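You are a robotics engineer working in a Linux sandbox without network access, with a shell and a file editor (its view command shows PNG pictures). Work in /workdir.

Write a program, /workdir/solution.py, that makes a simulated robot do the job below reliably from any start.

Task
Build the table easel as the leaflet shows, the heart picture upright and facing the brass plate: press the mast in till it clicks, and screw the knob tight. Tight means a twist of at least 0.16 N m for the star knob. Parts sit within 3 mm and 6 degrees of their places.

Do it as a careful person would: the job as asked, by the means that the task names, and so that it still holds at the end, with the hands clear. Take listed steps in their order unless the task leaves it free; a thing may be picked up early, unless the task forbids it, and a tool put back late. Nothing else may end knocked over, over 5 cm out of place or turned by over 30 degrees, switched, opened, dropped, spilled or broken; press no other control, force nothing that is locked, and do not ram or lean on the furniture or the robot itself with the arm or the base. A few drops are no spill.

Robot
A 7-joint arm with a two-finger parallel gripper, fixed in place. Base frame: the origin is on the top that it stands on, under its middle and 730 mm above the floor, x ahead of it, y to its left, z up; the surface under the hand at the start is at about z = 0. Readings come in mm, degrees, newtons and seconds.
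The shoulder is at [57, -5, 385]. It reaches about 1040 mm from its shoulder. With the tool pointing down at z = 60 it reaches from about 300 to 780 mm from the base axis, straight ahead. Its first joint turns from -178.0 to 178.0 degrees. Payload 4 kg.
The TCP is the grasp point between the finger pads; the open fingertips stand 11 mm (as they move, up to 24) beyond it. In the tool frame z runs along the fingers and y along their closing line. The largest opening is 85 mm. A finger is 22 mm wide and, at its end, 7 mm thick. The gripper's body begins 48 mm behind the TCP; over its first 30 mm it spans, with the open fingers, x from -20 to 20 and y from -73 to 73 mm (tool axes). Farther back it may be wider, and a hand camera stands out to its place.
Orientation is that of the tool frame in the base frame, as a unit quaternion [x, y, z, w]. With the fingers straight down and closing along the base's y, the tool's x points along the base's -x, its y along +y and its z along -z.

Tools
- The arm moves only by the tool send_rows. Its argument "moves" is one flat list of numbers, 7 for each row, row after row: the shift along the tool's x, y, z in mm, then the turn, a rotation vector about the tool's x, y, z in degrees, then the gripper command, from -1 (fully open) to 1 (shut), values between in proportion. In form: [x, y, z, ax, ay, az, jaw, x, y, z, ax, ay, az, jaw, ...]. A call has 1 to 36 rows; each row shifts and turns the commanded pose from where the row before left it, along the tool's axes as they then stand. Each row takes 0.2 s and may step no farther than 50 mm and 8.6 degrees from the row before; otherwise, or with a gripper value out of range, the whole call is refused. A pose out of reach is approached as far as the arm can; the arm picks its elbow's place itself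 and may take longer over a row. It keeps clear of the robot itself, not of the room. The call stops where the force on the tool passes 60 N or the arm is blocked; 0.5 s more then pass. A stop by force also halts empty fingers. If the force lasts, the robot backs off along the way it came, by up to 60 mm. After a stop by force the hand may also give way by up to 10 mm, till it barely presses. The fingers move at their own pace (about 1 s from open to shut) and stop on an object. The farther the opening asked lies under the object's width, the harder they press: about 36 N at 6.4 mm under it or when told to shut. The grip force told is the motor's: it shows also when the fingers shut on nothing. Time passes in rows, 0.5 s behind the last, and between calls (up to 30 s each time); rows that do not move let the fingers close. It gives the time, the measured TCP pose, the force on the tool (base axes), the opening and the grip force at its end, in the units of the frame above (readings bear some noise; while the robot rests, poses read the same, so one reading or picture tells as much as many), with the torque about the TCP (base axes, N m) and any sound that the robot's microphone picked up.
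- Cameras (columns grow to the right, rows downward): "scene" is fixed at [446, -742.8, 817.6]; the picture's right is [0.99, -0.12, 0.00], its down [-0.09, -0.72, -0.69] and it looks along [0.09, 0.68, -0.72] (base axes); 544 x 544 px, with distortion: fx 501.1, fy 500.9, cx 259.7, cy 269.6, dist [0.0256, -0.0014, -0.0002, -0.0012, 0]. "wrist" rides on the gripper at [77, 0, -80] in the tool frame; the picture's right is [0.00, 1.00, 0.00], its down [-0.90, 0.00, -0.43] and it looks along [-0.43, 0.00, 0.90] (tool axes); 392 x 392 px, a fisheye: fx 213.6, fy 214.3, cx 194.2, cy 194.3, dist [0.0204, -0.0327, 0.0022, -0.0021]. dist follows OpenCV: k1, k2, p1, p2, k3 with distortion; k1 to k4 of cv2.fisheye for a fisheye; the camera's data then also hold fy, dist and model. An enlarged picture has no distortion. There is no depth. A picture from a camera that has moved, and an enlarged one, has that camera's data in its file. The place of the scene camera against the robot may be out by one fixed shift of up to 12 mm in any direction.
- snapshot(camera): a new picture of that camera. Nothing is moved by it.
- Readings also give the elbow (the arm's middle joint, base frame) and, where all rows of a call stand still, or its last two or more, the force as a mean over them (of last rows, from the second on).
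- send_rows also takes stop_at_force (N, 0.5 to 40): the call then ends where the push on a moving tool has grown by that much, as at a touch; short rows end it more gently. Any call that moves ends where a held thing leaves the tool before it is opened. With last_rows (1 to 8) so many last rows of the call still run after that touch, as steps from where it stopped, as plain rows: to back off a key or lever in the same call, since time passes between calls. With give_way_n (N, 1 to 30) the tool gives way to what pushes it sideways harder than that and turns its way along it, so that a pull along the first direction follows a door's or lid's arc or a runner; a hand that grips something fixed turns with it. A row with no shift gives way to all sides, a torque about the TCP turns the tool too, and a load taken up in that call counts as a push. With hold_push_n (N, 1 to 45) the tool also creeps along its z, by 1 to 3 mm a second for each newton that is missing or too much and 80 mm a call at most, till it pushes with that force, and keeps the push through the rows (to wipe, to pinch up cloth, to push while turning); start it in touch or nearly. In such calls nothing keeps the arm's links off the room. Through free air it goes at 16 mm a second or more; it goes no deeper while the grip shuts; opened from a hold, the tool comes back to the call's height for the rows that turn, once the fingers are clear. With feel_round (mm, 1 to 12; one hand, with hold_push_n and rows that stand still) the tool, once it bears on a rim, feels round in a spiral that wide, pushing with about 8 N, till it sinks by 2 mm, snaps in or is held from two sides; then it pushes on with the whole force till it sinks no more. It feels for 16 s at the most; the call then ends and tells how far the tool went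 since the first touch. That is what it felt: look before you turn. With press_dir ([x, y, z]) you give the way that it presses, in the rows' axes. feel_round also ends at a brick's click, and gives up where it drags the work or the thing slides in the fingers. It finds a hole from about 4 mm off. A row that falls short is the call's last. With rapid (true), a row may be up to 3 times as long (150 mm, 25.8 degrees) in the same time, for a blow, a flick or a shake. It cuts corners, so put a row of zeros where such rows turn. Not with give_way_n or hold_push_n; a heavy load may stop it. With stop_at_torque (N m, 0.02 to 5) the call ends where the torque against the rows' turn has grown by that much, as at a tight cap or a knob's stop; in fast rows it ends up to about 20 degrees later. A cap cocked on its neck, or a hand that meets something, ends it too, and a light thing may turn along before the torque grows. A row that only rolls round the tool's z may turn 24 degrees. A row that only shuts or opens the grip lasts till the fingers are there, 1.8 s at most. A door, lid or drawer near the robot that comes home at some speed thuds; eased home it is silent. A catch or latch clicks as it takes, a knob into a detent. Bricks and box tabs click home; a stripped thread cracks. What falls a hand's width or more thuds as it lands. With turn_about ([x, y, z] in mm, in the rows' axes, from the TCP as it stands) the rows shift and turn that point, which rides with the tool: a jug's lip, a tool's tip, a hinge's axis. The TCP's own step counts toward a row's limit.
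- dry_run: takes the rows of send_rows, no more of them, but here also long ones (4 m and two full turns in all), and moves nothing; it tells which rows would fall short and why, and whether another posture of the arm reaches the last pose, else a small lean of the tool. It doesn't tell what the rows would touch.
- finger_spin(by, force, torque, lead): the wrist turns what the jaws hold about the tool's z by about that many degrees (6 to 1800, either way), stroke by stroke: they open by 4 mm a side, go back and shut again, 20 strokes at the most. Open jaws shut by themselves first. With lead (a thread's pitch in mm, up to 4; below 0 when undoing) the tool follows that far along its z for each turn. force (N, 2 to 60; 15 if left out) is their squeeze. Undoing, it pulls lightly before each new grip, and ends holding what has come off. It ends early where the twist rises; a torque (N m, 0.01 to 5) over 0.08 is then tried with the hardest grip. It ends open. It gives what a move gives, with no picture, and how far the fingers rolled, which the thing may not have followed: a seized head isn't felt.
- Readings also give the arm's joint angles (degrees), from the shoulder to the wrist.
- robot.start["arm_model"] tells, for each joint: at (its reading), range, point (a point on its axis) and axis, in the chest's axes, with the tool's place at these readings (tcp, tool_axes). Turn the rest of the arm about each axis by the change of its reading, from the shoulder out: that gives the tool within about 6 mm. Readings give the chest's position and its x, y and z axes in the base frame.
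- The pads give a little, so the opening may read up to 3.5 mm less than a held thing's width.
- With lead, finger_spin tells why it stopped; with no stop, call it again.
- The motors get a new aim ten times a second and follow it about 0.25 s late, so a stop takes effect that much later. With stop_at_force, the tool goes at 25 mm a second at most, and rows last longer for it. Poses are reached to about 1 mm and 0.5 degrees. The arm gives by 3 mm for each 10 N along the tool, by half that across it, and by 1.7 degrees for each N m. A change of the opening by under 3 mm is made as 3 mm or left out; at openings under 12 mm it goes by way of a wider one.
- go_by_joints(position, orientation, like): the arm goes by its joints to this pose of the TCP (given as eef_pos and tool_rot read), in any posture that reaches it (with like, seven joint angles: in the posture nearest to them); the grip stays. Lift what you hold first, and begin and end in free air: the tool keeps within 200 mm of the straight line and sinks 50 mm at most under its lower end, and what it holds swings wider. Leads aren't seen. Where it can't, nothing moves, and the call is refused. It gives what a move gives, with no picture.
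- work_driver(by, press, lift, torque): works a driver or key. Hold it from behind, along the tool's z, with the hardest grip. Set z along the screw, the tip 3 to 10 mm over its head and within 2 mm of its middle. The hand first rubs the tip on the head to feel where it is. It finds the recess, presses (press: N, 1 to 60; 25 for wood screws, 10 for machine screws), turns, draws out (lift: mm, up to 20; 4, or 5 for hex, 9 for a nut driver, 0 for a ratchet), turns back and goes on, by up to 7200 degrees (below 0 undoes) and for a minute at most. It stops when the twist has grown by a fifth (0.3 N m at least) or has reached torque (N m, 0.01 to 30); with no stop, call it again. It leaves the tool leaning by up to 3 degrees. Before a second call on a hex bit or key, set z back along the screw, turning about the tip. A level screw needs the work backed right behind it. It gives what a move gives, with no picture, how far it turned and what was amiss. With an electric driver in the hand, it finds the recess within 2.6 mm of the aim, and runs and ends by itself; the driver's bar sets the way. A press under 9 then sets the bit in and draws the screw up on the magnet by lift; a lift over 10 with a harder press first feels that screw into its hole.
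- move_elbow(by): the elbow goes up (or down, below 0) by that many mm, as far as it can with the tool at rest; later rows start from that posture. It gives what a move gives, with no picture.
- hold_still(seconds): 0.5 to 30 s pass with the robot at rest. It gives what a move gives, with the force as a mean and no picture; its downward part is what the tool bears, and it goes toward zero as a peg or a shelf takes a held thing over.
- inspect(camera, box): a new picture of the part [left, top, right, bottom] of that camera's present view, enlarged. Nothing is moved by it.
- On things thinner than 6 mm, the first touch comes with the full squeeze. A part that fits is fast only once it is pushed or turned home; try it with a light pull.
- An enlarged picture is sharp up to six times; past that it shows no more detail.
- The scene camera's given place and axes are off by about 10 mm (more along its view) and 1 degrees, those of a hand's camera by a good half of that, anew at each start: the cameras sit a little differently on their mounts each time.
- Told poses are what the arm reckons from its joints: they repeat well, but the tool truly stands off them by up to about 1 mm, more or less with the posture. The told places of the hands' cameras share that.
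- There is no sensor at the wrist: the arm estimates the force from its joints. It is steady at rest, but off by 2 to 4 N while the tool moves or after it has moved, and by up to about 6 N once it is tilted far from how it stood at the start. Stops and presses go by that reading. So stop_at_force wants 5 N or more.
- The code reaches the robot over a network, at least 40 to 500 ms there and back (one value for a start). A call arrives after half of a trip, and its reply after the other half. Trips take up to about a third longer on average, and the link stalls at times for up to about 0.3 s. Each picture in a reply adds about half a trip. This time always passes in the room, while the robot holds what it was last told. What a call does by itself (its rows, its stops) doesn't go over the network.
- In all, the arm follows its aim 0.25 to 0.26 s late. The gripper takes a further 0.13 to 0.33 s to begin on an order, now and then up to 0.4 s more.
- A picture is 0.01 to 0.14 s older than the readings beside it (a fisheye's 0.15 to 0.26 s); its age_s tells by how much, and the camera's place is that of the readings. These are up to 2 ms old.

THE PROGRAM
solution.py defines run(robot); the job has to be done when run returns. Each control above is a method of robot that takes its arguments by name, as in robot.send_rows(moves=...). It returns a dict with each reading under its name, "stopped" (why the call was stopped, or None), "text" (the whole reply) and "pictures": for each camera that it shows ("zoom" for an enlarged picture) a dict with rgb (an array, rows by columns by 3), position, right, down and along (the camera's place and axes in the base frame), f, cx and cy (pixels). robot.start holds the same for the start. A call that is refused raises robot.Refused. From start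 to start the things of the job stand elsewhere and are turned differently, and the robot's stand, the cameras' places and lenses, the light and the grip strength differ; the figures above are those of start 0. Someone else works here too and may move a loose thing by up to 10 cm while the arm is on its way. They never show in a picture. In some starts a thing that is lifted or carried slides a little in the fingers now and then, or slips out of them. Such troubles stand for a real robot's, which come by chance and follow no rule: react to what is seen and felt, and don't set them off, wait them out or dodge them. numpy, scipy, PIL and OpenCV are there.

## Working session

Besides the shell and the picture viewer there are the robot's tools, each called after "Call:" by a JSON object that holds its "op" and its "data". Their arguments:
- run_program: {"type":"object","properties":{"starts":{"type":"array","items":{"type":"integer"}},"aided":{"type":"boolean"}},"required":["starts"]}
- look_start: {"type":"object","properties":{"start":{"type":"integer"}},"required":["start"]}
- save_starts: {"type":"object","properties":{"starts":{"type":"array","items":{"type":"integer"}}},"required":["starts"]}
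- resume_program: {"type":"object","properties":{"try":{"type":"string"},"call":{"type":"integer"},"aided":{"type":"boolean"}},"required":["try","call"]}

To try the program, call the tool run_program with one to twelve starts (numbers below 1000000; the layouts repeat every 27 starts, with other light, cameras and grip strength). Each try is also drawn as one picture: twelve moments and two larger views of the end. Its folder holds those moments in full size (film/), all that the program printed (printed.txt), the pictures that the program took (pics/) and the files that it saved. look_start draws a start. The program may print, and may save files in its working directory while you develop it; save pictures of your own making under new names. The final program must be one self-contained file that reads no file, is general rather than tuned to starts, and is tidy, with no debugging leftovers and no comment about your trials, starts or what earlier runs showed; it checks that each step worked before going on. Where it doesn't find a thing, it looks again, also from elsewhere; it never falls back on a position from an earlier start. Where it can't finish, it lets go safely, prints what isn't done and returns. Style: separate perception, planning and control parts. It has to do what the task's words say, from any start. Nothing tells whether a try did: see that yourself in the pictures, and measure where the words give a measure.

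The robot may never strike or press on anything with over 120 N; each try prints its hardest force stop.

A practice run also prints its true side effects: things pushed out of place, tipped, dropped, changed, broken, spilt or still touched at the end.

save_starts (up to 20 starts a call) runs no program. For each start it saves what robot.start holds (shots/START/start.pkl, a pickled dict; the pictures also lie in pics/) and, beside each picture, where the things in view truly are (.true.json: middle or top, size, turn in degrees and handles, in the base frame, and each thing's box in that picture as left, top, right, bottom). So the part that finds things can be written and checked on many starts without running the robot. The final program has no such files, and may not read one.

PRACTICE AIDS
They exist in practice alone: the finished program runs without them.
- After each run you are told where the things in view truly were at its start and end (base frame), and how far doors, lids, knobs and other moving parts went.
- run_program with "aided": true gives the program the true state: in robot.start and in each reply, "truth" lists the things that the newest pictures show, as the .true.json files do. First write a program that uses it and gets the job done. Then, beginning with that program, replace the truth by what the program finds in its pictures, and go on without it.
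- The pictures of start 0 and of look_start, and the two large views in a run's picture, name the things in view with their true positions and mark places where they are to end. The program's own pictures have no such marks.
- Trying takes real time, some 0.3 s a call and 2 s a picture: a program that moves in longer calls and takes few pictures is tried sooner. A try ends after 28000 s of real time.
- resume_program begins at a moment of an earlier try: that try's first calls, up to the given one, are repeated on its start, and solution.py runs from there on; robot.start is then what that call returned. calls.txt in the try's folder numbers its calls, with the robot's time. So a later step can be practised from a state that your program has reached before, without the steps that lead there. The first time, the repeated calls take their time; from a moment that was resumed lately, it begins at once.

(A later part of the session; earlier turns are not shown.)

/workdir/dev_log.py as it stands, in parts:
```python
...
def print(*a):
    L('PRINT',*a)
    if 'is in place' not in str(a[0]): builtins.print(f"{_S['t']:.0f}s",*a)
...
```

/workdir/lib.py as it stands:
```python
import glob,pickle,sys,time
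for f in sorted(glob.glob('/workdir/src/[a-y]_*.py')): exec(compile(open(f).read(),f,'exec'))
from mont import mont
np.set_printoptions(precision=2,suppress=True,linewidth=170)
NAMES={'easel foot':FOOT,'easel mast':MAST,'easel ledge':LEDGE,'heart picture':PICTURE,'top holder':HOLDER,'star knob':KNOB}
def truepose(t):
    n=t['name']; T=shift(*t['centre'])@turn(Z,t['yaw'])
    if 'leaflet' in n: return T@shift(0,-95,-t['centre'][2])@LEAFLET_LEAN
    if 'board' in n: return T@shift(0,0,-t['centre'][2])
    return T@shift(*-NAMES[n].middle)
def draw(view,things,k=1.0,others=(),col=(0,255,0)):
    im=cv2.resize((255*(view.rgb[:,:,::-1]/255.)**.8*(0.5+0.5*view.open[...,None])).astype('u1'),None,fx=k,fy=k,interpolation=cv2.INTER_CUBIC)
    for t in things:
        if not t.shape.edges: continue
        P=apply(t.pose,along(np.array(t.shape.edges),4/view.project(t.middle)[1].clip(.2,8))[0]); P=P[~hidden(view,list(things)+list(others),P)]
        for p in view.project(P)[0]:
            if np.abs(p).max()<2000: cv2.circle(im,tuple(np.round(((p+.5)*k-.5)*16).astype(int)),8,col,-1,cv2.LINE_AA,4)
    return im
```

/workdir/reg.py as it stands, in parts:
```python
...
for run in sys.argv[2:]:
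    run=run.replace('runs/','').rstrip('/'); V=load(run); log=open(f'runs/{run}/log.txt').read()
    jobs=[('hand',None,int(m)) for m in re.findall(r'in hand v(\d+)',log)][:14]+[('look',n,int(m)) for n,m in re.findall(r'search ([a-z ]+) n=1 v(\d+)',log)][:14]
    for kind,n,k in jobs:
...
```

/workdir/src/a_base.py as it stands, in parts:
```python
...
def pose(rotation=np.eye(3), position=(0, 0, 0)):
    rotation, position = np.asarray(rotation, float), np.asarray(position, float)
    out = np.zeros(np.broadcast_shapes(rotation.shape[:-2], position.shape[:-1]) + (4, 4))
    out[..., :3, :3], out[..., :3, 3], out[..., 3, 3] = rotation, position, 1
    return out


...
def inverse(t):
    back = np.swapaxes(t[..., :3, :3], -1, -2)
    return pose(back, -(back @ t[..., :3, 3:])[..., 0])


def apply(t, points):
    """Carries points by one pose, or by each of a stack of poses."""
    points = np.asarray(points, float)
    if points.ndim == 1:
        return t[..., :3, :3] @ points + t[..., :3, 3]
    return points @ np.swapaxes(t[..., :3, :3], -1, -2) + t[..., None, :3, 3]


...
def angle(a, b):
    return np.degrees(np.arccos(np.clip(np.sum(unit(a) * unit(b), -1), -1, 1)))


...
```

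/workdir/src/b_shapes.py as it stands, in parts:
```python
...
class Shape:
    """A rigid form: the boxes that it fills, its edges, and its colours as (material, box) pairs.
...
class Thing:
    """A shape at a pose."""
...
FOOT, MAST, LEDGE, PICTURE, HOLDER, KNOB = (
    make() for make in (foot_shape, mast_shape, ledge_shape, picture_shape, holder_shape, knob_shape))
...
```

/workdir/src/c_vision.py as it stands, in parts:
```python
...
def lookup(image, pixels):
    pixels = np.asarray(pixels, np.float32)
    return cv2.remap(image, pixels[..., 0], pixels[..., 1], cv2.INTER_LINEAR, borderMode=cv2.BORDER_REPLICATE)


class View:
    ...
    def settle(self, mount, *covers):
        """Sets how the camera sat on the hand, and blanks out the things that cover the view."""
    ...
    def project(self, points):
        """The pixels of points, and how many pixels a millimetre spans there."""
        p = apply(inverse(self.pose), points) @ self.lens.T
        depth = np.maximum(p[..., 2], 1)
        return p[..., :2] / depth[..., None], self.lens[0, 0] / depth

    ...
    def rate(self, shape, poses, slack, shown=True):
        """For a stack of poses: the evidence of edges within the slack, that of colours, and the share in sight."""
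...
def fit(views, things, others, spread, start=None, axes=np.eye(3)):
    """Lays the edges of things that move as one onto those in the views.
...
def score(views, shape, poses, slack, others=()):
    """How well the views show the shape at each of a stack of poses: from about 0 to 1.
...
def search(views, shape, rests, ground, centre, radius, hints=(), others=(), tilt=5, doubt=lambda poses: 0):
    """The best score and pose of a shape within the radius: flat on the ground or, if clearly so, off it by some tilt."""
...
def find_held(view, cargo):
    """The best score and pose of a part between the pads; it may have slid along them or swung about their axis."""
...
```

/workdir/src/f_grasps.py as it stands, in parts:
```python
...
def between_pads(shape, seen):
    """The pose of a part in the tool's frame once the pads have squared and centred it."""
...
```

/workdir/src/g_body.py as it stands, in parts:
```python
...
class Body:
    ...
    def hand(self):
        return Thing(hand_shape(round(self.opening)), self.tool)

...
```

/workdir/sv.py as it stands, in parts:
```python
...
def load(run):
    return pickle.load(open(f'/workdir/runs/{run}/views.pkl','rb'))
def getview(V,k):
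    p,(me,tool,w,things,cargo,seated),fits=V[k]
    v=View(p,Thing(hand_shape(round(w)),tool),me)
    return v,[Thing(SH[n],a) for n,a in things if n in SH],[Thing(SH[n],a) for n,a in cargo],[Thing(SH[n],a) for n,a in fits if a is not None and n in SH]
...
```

View /workdir/v/sv.png

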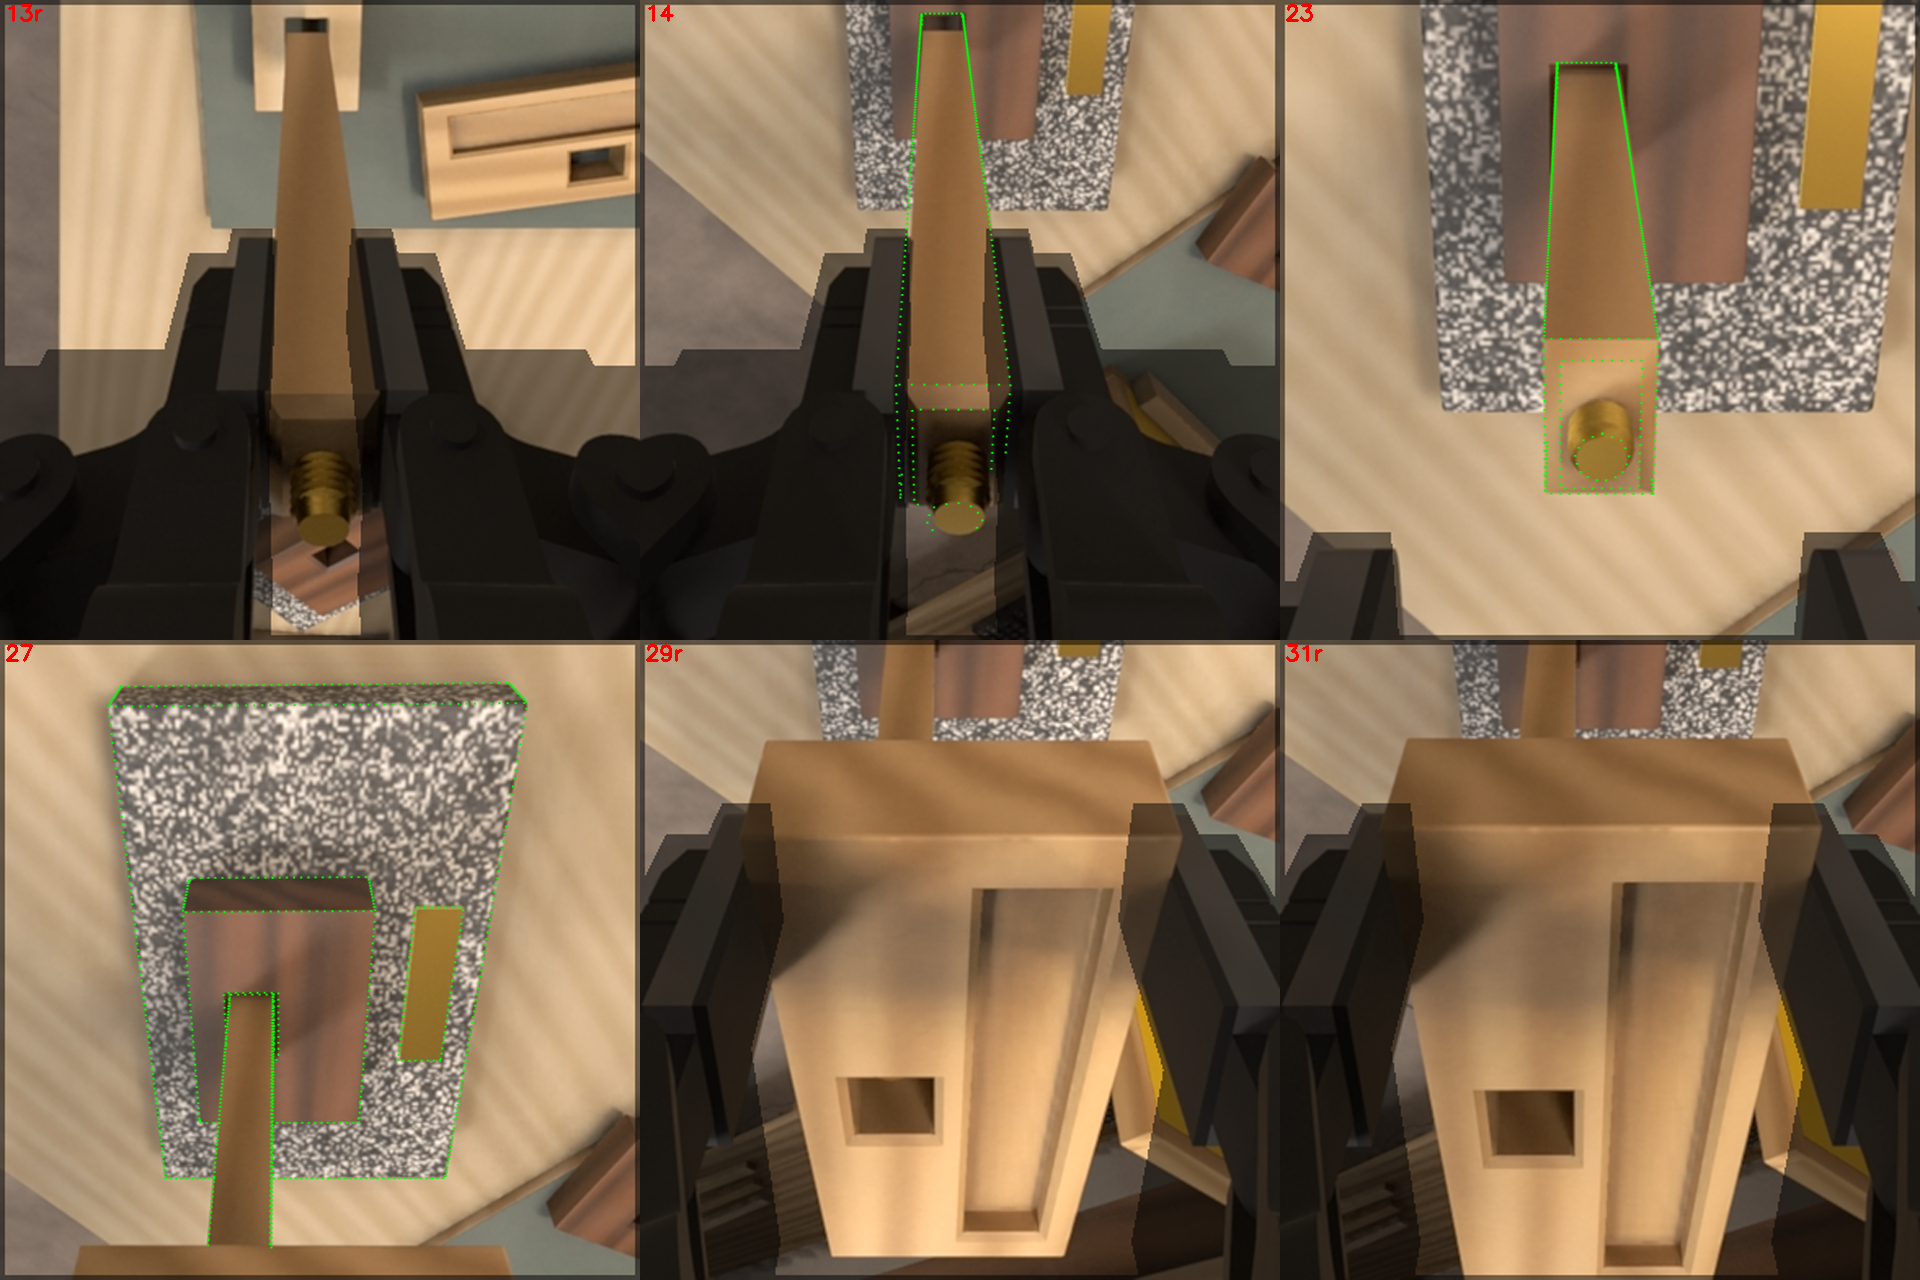

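```bash
cd /workdir && export OMP_NUM_THREADS=1 OPENBLAS_NUM_THREADS=1; cat > t6.py <<'E'
from sv import *
import re
ims=[]
for run in ['017_start0','017_start13','017_start22','017_start4','017_start9','016_start7','016_start15']:
    V=load(run); k=int(re.search(r'in hand v(\d+)',open(f'runs/{run}/log.txt').read())[1])
    v,things,cargo,fits=getview(V,k); at=cargo[0].pose
    side=np.sign(apply(inverse(at),v.pose[:3,3])[0])
    g=np.stack(np.meshgrid(side*11.,np.arange(-12,12,.125),np.arange(40,-12,-.125),indexing='ij'),-1)[0].transpose(1,0,2)
    im=lookup(v.rgb,v.project(apply(at,g.reshape(-1,3)))[0].reshape(*g.shape[:2],2))[:,:,::-1]
    im=(255*(im/255)**.6).astype('u1').copy()
    for z in range(-10,40,5): cv2.putText(im,f'_{z}',(0,8*(40-z)),0,.4,(255,0,0))
    ims.append(im)
cv2.imwrite('v/sv.png',np.hstack(ims))
E
python3 t6.py
```

```text
(no output)
```

View /workdir/v/sv.png

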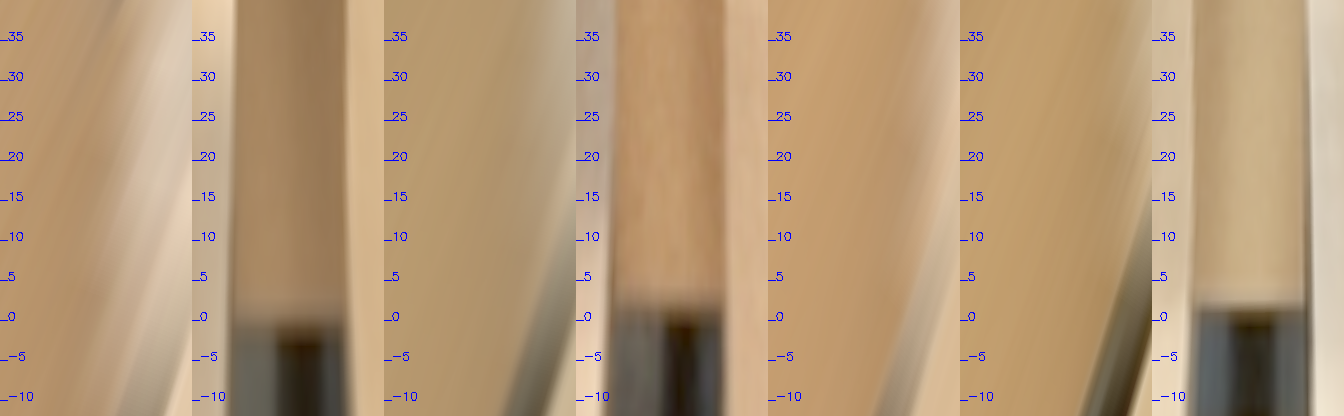

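```bash
cd /workdir && export OMP_NUM_THREADS=1 OPENBLAS_NUM_THREADS=1; cat > t6.py <<'E'
from sv import *
ims=[]
for run,k in (('017_start13',14),('016_start22',14)):
    V=load(run); v,things,cargo,fits=getview(V,k); v.settle(V[k][1][0]); hand=v.hand
    fingers = [Thing(Shape("pads", hand.shape.boxes[[0, 1, 4, 5]]), hand.pose)]
    p=hand.pose@between_pads(MAST,inverse(hand.pose)@cargo[0].pose); axes=hand.pose[:3,:3]
    f=fit([v],[Thing(MAST,p)],fingers,(1.5, 0.4, 1.5, 0.06, 1.5, 0.06),axes=axes)[0]
    m,b=find_held(v,Thing(MAST,p)); t=V[k][1][5][1]['easel mast']
    for q in (p,f,b,fits[0].pose):
        print(apply(q,MAST.middle)-t['centre'],round(angle(q[:3,2],Z),1),t['tilt'],score([v],MAST,q[None],.3,fingers),v.rate(MAST,q[None],.3).ravel())
    for q in (f,b): ims.append(draw(v,[Thing(MAST,q)],900/v.size)[:,300:600])
cv2.imwrite('v/sv.png',np.hstack(ims))
E
python3 t6.py
```

```text
[0.05 0.44 1.56] 0.1 0 [0.31] [0.4  0.86 1.  ]
[0.06 0.89 1.32] 0.3 0 [0.34] [0.42 0.86 1.  ]
[-3.86  0.12  1.36] 1.7 0 [0.4] [0.52 0.86 1.  ]
[-3.86  0.12  1.36] 1.7 0 [0.4] [0.52 0.86 1.  ]
[-0.09  0.29  3.85] 0.1 0 [0.32] [0.4  0.91 1.  ]
[0.24 0.1  3.43] 0.6 0 [0.33] [0.41 0.91 1.  ]
[ 2.65 -0.1  -2.94] 1.1 0 [0.45] [0.56 0.91 1.  ]
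[-2.9  0.5 -0.1] 2.4 0 [0.42] [0.53 0.91 1.  ]
```

View /workdir/v/sv.png

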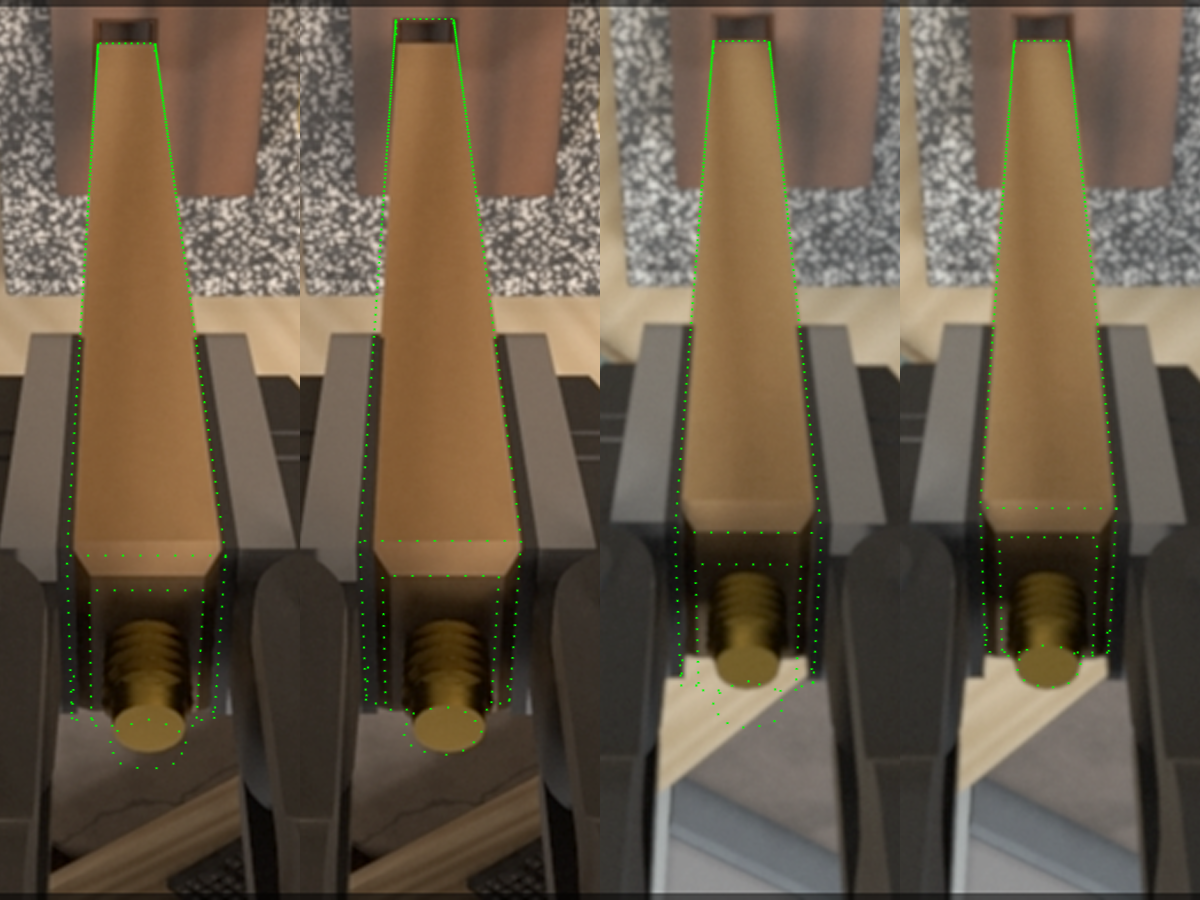

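```bash
cd /workdir && wc -l src/*.py && cat src/a_base.py src/b_shapes.py
```

```text
   98 src/a_base.py
  287 src/b_shapes.py
  288 src/c_vision.py
   79 src/d_arm.py
  100 src/e_scene.py
  226 src/f_grasps.py
  126 src/g_body.py
  247 src/h_eyes.py
  219 src/i_job.py
 1670 total
"""Builds the table easel: mast, ledge, heart picture, top holder and star knob, in this order.

Lengths are in mm and angles in degrees; poses are 4 x 4 matrices in the base frame.
"""
import functools
import itertools

import cv2
import numpy as np
from scipy.ndimage import minimum_filter
from scipy.optimize import least_squares
from scipy.spatial.transform import Rotation

# ======================================================================================
# Geometry
# ======================================================================================

X, Y, Z = np.eye(3)


def unit(v):
    v = np.asarray(v, float)
    return v / np.maximum(np.linalg.norm(v, axis=-1, keepdims=True), 1e-12)


def pose(rotation=np.eye(3), position=(0, 0, 0)):
    rotation, position = np.asarray(rotation, float), np.asarray(position, float)
    out = np.zeros(np.broadcast_shapes(rotation.shape[:-2], position.shape[:-1]) + (4, 4))
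    out[..., :3, :3], out[..., :3, 3], out[..., 3, 3] = rotation, position, 1
    return out


def shift(x=0.0, y=0.0, z=0.0):
    return pose(position=(x, y, z))


def turn(axis, degrees):
    vectors = np.multiply.outer(np.asarray(degrees, float), axis)
    return pose(Rotation.from_rotvec(vectors, degrees=True).as_matrix())


def from_vector(v):
    """The pose for a shift and a rotation vector."""
    v = np.asarray(v, float)
    return pose(Rotation.from_rotvec(v[..., 3:], degrees=True).as_matrix(), v[..., :3])


def to_vector(t):
    return np.concatenate([t[..., :3, 3], Rotation.from_matrix(t[..., :3, :3]).as_rotvec(degrees=True)], -1)


def inverse(t):
    back = np.swapaxes(t[..., :3, :3], -1, -2)
    return pose(back, -(back @ t[..., :3, 3:])[..., 0])


def apply(t, points):
    """Carries points by one pose, or by each of a stack of poses."""
    points = np.asarray(points, float)
    if points.ndim == 1:
        return t[..., :3, :3] @ points + t[..., :3, 3]
    return points @ np.swapaxes(t[..., :3, :3], -1, -2) + t[..., None, :3, 3]


def gap(a, b):
    """The distance and the angle between two poses."""
    v = to_vector(inverse(a) @ b)
    return np.linalg.norm(v[..., :3], axis=-1), np.linalg.norm(v[..., 3:], axis=-1)


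def angle(a, b):
    return np.degrees(np.arccos(np.clip(np.sum(unit(a) * unit(b), -1), -1, 1)))


def heading(degrees):
    return np.array([np.cos(np.radians(degrees)), np.sin(np.radians(degrees)), 0.0])


def azimuth(v):
    return np.degrees(np.arctan2(v[..., 1], v[..., 0]))


def frame(z, y, origin=(0, 0, 0)):
    """The pose with this z axis and, as nearly as can be, this y axis."""
    z = unit(z)
    x = unit(np.cross(y, z))
    return pose(np.stack([x, np.cross(z, x), z], -1), origin)


def levelled(t, height):
    """The pose without its tilt, and at this height."""
    return shift(*t[:2, 3], height) @ turn(Z, azimuth(t[:3, 0]))


def between(a, b, parts):
    """Poses on the straight way from a to b."""
    parts = np.asarray(parts, float)[:, None]
    return a @ from_vector(parts * to_vector(inverse(a) @ b))


# ======================================================================================
# The things: each in its own frame, with z up from its underside and its front to -y.
# A box is (x0, x1, y0, y1, z0, z1).
# ======================================================================================

def loop(corners):
    corners = np.array(corners, float)
    return list(np.stack([corners, np.roll(corners, -1, 0)], 1))


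def outline(x0, x1, y0, y1, z):
    return loop([(x0, y0, z), (x1, y0, z), (x1, y1, z), (x0, y1, z)])


def ring(radius, z, sides=8, lobes=0.0):
    return loop([heading(a) * (radius - lobes * np.cos(np.radians(6 * a))) + z * Z
                 for a in np.arange(sides) * 360 / sides])


def wires(box):
    low, high = outline(*box[:5]), outline(*box[:4], box[5])
    return low + high + [np.array([a[0], b[0]]) for a, b in zip(low, high)]


def mouth(x0, x1, y0, y1, z, bevel):
    """The two rims of a bevelled hole; a bevel below 0 is that of a hole in an underside."""
    b = abs(bevel)
    return outline(x0 - b, x1 + b, y0 - b, y1 + b, z) + outline(x0, x1, y0, y1, z - bevel)


def carve(box, *holes):
    """Boxes that fill what the holes leave of a box."""
    pieces = [box]
    for hole in holes:
        whole, pieces = pieces, []
        for rest in map(list, whole):
            if any(rest[k] >= hole[k + 1] or rest[k + 1] <= hole[k] for k in (0, 2, 4)):
                pieces.append(rest)
                continue
            for k in (0, 2, 4):
                pieces += [rest[:k] + [a, b] + rest[k + 2:]
                           for a, b in ((rest[k], hole[k]), (hole[k + 1], rest[k + 1])) if a < b]
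                rest[k:k + 2] = max(rest[k], hole[k]), min(rest[k + 1], hole[k + 1])
    return pieces


def skin(box, spacing, faces_only=False):
    """Points all over a box."""
    low, high = np.array(box[::2], float), np.array(box[1::2], float)
    ticks = [np.r_[0, (np.arange(n) + 0.5) / n, 1] for n in np.ceil((high - low) / spacing)]
    grid = np.stack(np.meshgrid(*ticks), -1).reshape(-1, 3)
    sides = np.isin(grid, (0, 1)).sum(1)
    return low + (high - low) * grid[sides == 1 if faces_only else sides >= 1]


def behind(boxes, eye, points):
    """Which of the points the boxes hide from the eye."""
    ray = (points - eye)[:, None] + 1e-9
    a, b = (boxes[:, ::2] + 0.3 - eye) / ray, (boxes[:, 1::2] - 0.3 - eye) / ray
    enter, leave = np.minimum(a, b).max(2), np.maximum(a, b).min(2)
    return ((enter < leave) & (enter < 1) & (leave > 0)).any(1)


def along(edges, spacing):
    """Evenly spread points on edges, with the directions and the indices of their edges."""
    spans = edges[:, 1] - edges[:, 0]
    lengths = np.linalg.norm(spans, axis=1)
    ends = np.cumsum(lengths / spacing)
    at = np.arange(0.5, ends[-1])
    k = np.searchsorted(ends, at)
    return edges[k, 1] - spans[k] * ((ends[k] - at) / (lengths / spacing)[k])[:, None], unit(spans[k]), k


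class Shape:
    """A rigid form: the boxes that it fills, its edges, and its colours as (material, box) pairs.

    It looks the same at so many turns about its z axis.
    """

    def __init__(self, name, boxes, edges=(), paint=(), turns=1):
        self.turns = turns
        self.name, self.boxes, self.edges, self.paint = name, np.array(boxes, float), list(edges), list(paint)
        self.low, self.high = self.boxes[:, ::2].min(0), self.boxes[:, 1::2].max(0)
        self.middle, self.radius = (self.low + self.high) / 2, np.linalg.norm(self.high - self.low) / 2
        self.corners = np.array(list(itertools.product(*zip(self.low, self.high))))

    def joined(self, other, offset=(0, 0, 0)):
        """This shape with another one fixed to it."""
        sides = np.repeat(offset, 2)
        return Shape(self.name, [*self.boxes, *(other.boxes + sides)], self.edges + [e + offset for e in other.edges],
                     self.paint + [(material, box + sides) for material, box in other.paint], self.turns)

    def points(self):
        return np.unique(np.vstack([skin(box, 12) for box in self.boxes]).round(), axis=0)

    def focus(self):
        """The middle of the edges."""
        ends = np.vstack(self.edges)
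        return (ends.min(0) + ends.max(0)) / 2

    def marks(self):
        """A sparse likeness: points on edges, their directions, coloured spots and their materials."""
        edges = np.array(self.edges)
        points, directions, _ = along(edges, np.linalg.norm(edges[:, 1] - edges[:, 0], axis=1).sum() / 140)
        spots, materials = [], []
        for material in dict.fromkeys(m for m, _ in self.paint):
            some = np.vstack([skin(box, self.radius / 6, True) for m, box in self.paint if m == material])
            some = some[np.any([~behind(self.boxes, self.middle + 2000 * d, some) for d in (X, -X, Y, -Y, Z, -Z)], 0)]
            spots += list(np.random.default_rng(0).permutation(some)[:24])
            materials += [list(MATERIALS).index(material)] * (len(spots) - len(materials))
        return points, directions, np.array(spots), np.array(materials)

    def sight(self):
        """Which marks show well, by the elevation and the azimuth of the eye in steps of 10 degrees."""
        points = np.vstack([self.marks[0], self.marks[2]])
        eyes = [[turn(Z, a)[:3, :3] @ turn(Y, -e)[:3, 0] for a in range(-175, 180, 10)] for e in range(-85, 90, 10)]
        table = np.array([[~behind(self.boxes, self.focus + 9 * self.radius * e, points) for e in row] for row in eyes])
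        return minimum_filter(table, (3, 3, 1), mode=("nearest", "wrap", "nearest"))


class Thing:
    """A shape at a pose."""

    def __init__(self, shape, at):
        self.shape, self.pose = shape, at

    @property
    def middle(self):
        return apply(self.pose, self.shape.middle)

    @property
    def corners(self):
        return apply(self.pose, self.shape.corners)

    def hides(self, eye, points):
        back = inverse(self.pose)
        return behind(self.shape.boxes, apply(back, eye), apply(back, points))

    def distance(self, points):
        """How far the nearest of the points is from the thing, if that is under 50 mm."""
        points = points[np.linalg.norm(points - self.middle, axis=1) < self.shape.radius + 50]
        local, boxes = apply(inverse(self.pose), points)[:, None], self.shape.boxes
        out = np.maximum(boxes[:, ::2] - local, local - boxes[:, 1::2])
        return (np.linalg.norm(np.maximum(out, 0), axis=2) + np.minimum(out.max(2), 0)).min(initial=50)


def block(name, material, box):
    return Shape(name, [box], wires(box), [(material, box)])


def foot_shape():
    slab, top, plate = (-89.6, 89.6, -59.6, 59.6, 0, 26), (-40, 40, -18, 40, 26, 52), (-30, 30, -50, -34, 25, 26.8)
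    wood = carve(top, (-12.3, 12.3, 11.7, 28.3, 30, 52))
    edges = wires(slab) + wires(top) + outline(*plate[:4], 26.7) + mouth(-11.3, 11.3, 12.7, 27.3, 52, 1.5)
    paint = [("walnut", box) for box in wood] + [("granite", slab), ("yellow", plate)]
    return Shape("foot", [slab, plate] + wood, edges, paint)


def mast_shape():
    body = (-11, 11, -7, 7, 0, 162)
    edges = wires(body) + outline(-9, 9, -5, 5, 164) + ring(3.3, 172)
    return Shape("mast", [body, (-9, 9, -5, 5, 161, 164), (-3, 3, -3, 3, 163, 172)], edges, [("beech", body)], 2)


def ledge_shape():
    body = (-70, 70, -26.4, 26.4, 0, 18)
    wood = carve(body, (-12.4, 12.4, 2.1, 18.9, 0, 18), (-60, 60, -21, -2.2, 12, 18))
    edges = (wires(body) + mouth(-11.4, 11.4, 3.1, 17.9, 18, 1.5) + mouth(-11.4, 11.4, 3.1, 17.9, 0, -1.5)
             + mouth(-59.2, 59.2, -20.1, -3.1, 18, 1.5) + outline(-59.2, 59.2, -20.1, -3.1, 12))
    return Shape("ledge", wood, edges, [("beech", box) for box in wood])


def picture_shape():
    """Seen edge-on, only its corners and the joints of its frame tell where it is, so these count thrice."""
    body = (-58.5, 58.5, -8, 8, 0, 117)
    corners = [(-58.5, 0), (58.5, 0), (58.5, 117), (-58.5, 117)]
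    joints = [(-58.5, 9), (49.5, 0), (58.5, 108), (-49.5, 117)]
    edges = [np.array([(x, -8, z), (x, 8, z)]) for x, z in corners + joints] * 3
    for y in (-8, 8):
        edges += loop([(x, y, z) for x, z in corners])
        edges += loop([(-49.5, y, 9), (49.5, y, 9), (49.5, y, 108), (-49.5, y, 108)])
    paint = [("beech", box) for box in carve(body, (-49.5, 49.5, -8, 8, 9, 108))] + [("yellow", (-49, 49, 7, 8, 9, 108))]
    for row, keys in enumerate((".#.#.", "#####", "#####", ".###.", "..#..")):
        for column, key in enumerate(keys):
            x, z = 19.8 * (column - 2), 58.5 + 19.8 * (2 - row)
            paint.append(("red" if key == "#" else "white", (x - 1, x + 1, -8, -7, z - 1, z + 1)))
    return Shape("picture", [body], edges, paint)


def holder_shape():
    wood = carve((-28, 28, -26.5, 26.5, 0, 18), (-12.6, 12.6, 1.9, 19.1, 0, 18), (-28, 28, -21, -2.2, 0, 6))
    side = [(-26.5, 18), (-26.5, 0), (-22.1, 0), (-20.1, 2), (-20.1, 6), (-3.1, 6), (-3.1, 2), (-1.1, 0),
            (26.5, 0), (26.5, 18)]
    edges = loop([(-28, *p) for p in side]) + loop([(28, *p) for p in side])
    edges += [np.array([(-28, *p), (28, *p)]) for p in side]
    edges += mouth(-11.4, 11.4, 3.1, 17.9, 18, 2) + mouth(-11.4, 11.4, 3.1, 17.9, 0, -2)
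    return Shape("top holder", wood, edges, [("walnut", box) for box in wood])


def knob_shape():
    star = [(-x, x, -y, y, 8, 21) for x, y in ((13.5, 8), (9, 11), (3, 15))]
    edges = ring(15.2, 8, 24, 1.1) + ring(15.2, 19.5, 24, 1.1)
    return Shape("star knob", star + [(-6.5, 6.5, -6.5, 6.5, 0, 9)], edges, [("black", box) for box in star], 6)


def leaflet_shape():
    """The card lies in the frame's xy plane; steps below it enclose its prop."""
    card = (-210, 210, 0, 305, -2, 0)
    prop = [(-209, 209, 0.6 * (d + 42), 305 - 1.2 * d, -d - 42, -d) for d in (1, 42, 83, 124)]
    edges = outline(*card[:4], 0) + [np.array([(x, 8, 0), (x, 268, 0)]) for x in (-101, 0, 101)]
    edges += [np.array([(-202, y, 0), (202, y, 0)]) for y in (137, 268)]
    paper = [(0, 200, 272, 298), (-180, -150, 215, 260), (-85, -65, 185, 260), (105, 195, 95, 115), (-75, 90, 110, 128)]
    paint = [("white", (*patch, -0.2, 0)) for patch in paper] + [("print", (112, 190, 38, 86, -0.2, 0))]
    return Shape("leaflet", [card] + prop, edges, paint)


@functools.lru_cache(None)
def hand_shape(opening):
    """The gripper with its cameras, in the tool's frame."""
    pad = opening / 2
    tip = fingertip(opening)
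    finger = [(-11, 11, pad, pad + 7, tip - 38, tip), (-8.5, 8.5, pad + 6, pad + 14, tip - 40, tip - 4),
              (-15, 15, pad + 2, pad + 27, tip - 52, tip - 34), (-20, 20, 0.72 * pad + 1, pad + 32, -49, tip - 42)]
    body = [(-20, 20, -75, 75, -98, -48), (-32, 32, -42, 42, -107, -70), (-42, 42, -42, 42, -200, -106),
            (-57, -32, -18, 18, -125, -86), (62, 100, -15, 15, -121, -87), (34, 81, -48, 48, -173, -142)]
    return Shape("hand", finger + [(x0, x1, -y1, -y0, z0, z1) for x0, x1, y0, y1, z0, z1 in finger] + body)


def fingertip(opening):
    """How far the fingers reach beyond the TCP; they swing on links 57 mm long."""
    return np.sqrt(57.15 ** 2 - (opening / 2 - 5.6) ** 2) - 33.15


# The ranges of log(red / green), of log(green / blue) and of log(brightness / brightness of the picture).
MATERIALS = {
    "beech": ((0.15, 0.45), (0.30, 0.80), (-1.2, 1.0)),
    "walnut": ((0.20, 0.60), (0.10, 0.40), (-2.0, -0.3)),
    "granite": ((-0.08, 0.15), (-0.08, 0.15), (-1.2, 0.3)),
    "yellow": ((0.00, 0.45), (0.45, 3.00), (-1.2, 1.0)),
    "red": ((0.45, 3.00), (-0.30, 0.40), (-2.0, 0.3)),
    "white": ((-0.08, 0.15), (-0.08, 0.15), (-0.4, 1.5)),
    "black": ((-0.08, 0.15), (-0.12, 0.10), (-3.0, -0.6)),
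    "print": ((-0.08, 0.60), (-0.08, 0.80), (-3.0, -0.5)),
    "felt": ((-0.30, 0.00), (-0.05, 0.25), (-1.5, 0.3)),
}

FOOT, MAST, LEDGE, PICTURE, HOLDER, KNOB = (
    make() for make in (foot_shape, mast_shape, ledge_shape, picture_shape, holder_shape, knob_shape))
LEAFLET, LEAFLET_LEAN = leaflet_shape(), turn(X, 59)
MAT = Shape("mat", [(-125, 125, -120, 120, 0, 9)], outline(-125, 125, -120, 120, 9), [("felt", (-125, 125, -120, 120, 8, 9))], 2)
RACKS = {MAST: block("stand", "beech", (-25, 25, -20, 20, 0, 24)),
         PICTURE: block("rails", "beech", (-40, 40, 8.9, 21, 0, 20)).joined(block("", "beech", (-40, 40, -21, -8.9, 0, 20)))}

# The order of the leaflet. Each part's seat in the foot's frame, the part that it goes on or in, and
# how far above its seat it first meets that.
STEPS = {MAST: (shift(0, 20, 30), FOOT, 22), LEDGE: (shift(0, 9.5, 52), MAST, 150), PICTURE: (shift(0, -2.1, 64), LEDGE, 6),
         HOLDER: (shift(0, 9.5, 175), MAST, 27), KNOB: (shift(0, 20, 201.5), MAST, 1)}


@functools.lru_cache(None)
def easel_shape(*parts):
    """The foot with these parts in their seats."""
    return easel_shape(*parts[:-1]).joined(parts[-1], STEPS[parts[-1]][0][:3, 3]) if parts else FOOT


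# The ways that a part can lie; the first is upright.
SIDES = [np.eye(4), turn(X, 90), turn(X, -90), turn(X, 180), turn(Y, 90), turn(Y, -90)]
RESTS = {FOOT: SIDES[:1], MAST: [SIDES[0], SIDES[1], SIDES[4]], LEDGE: SIDES, PICTURE: SIDES, HOLDER: SIDES,
         KNOB: [SIDES[0], SIDES[3], SIDES[1], turn(X, 47)]}

# The ways that the picture fills the same space; the first is the right one.
PICTURE_TURNS = np.array([shift(*PICTURE.middle) @ turn(Z, flip) @ turn(Y, roll) @ shift(*-PICTURE.middle)
                          for flip in (0, 180) for roll in (0, 90, 180, 270)])

# What lies behind the table, in the frame of the leaflet's front edge.
WALL = Shape("wall", [(-1500, 1500, 390, 900, -700, 1500)])

# The robot's own plate, column and post.
POST = np.array([-65, 165])
PEDESTAL = Thing(Shape("pedestal", [(-125, 125, -150, 235, 0, 105), (5, 115, -55, 55, 0, 440),
                                    (POST[0] - 40, POST[0] + 40, POST[1] - 40, POST[1] + 40, 0, 1100)]), np.eye(4))
```

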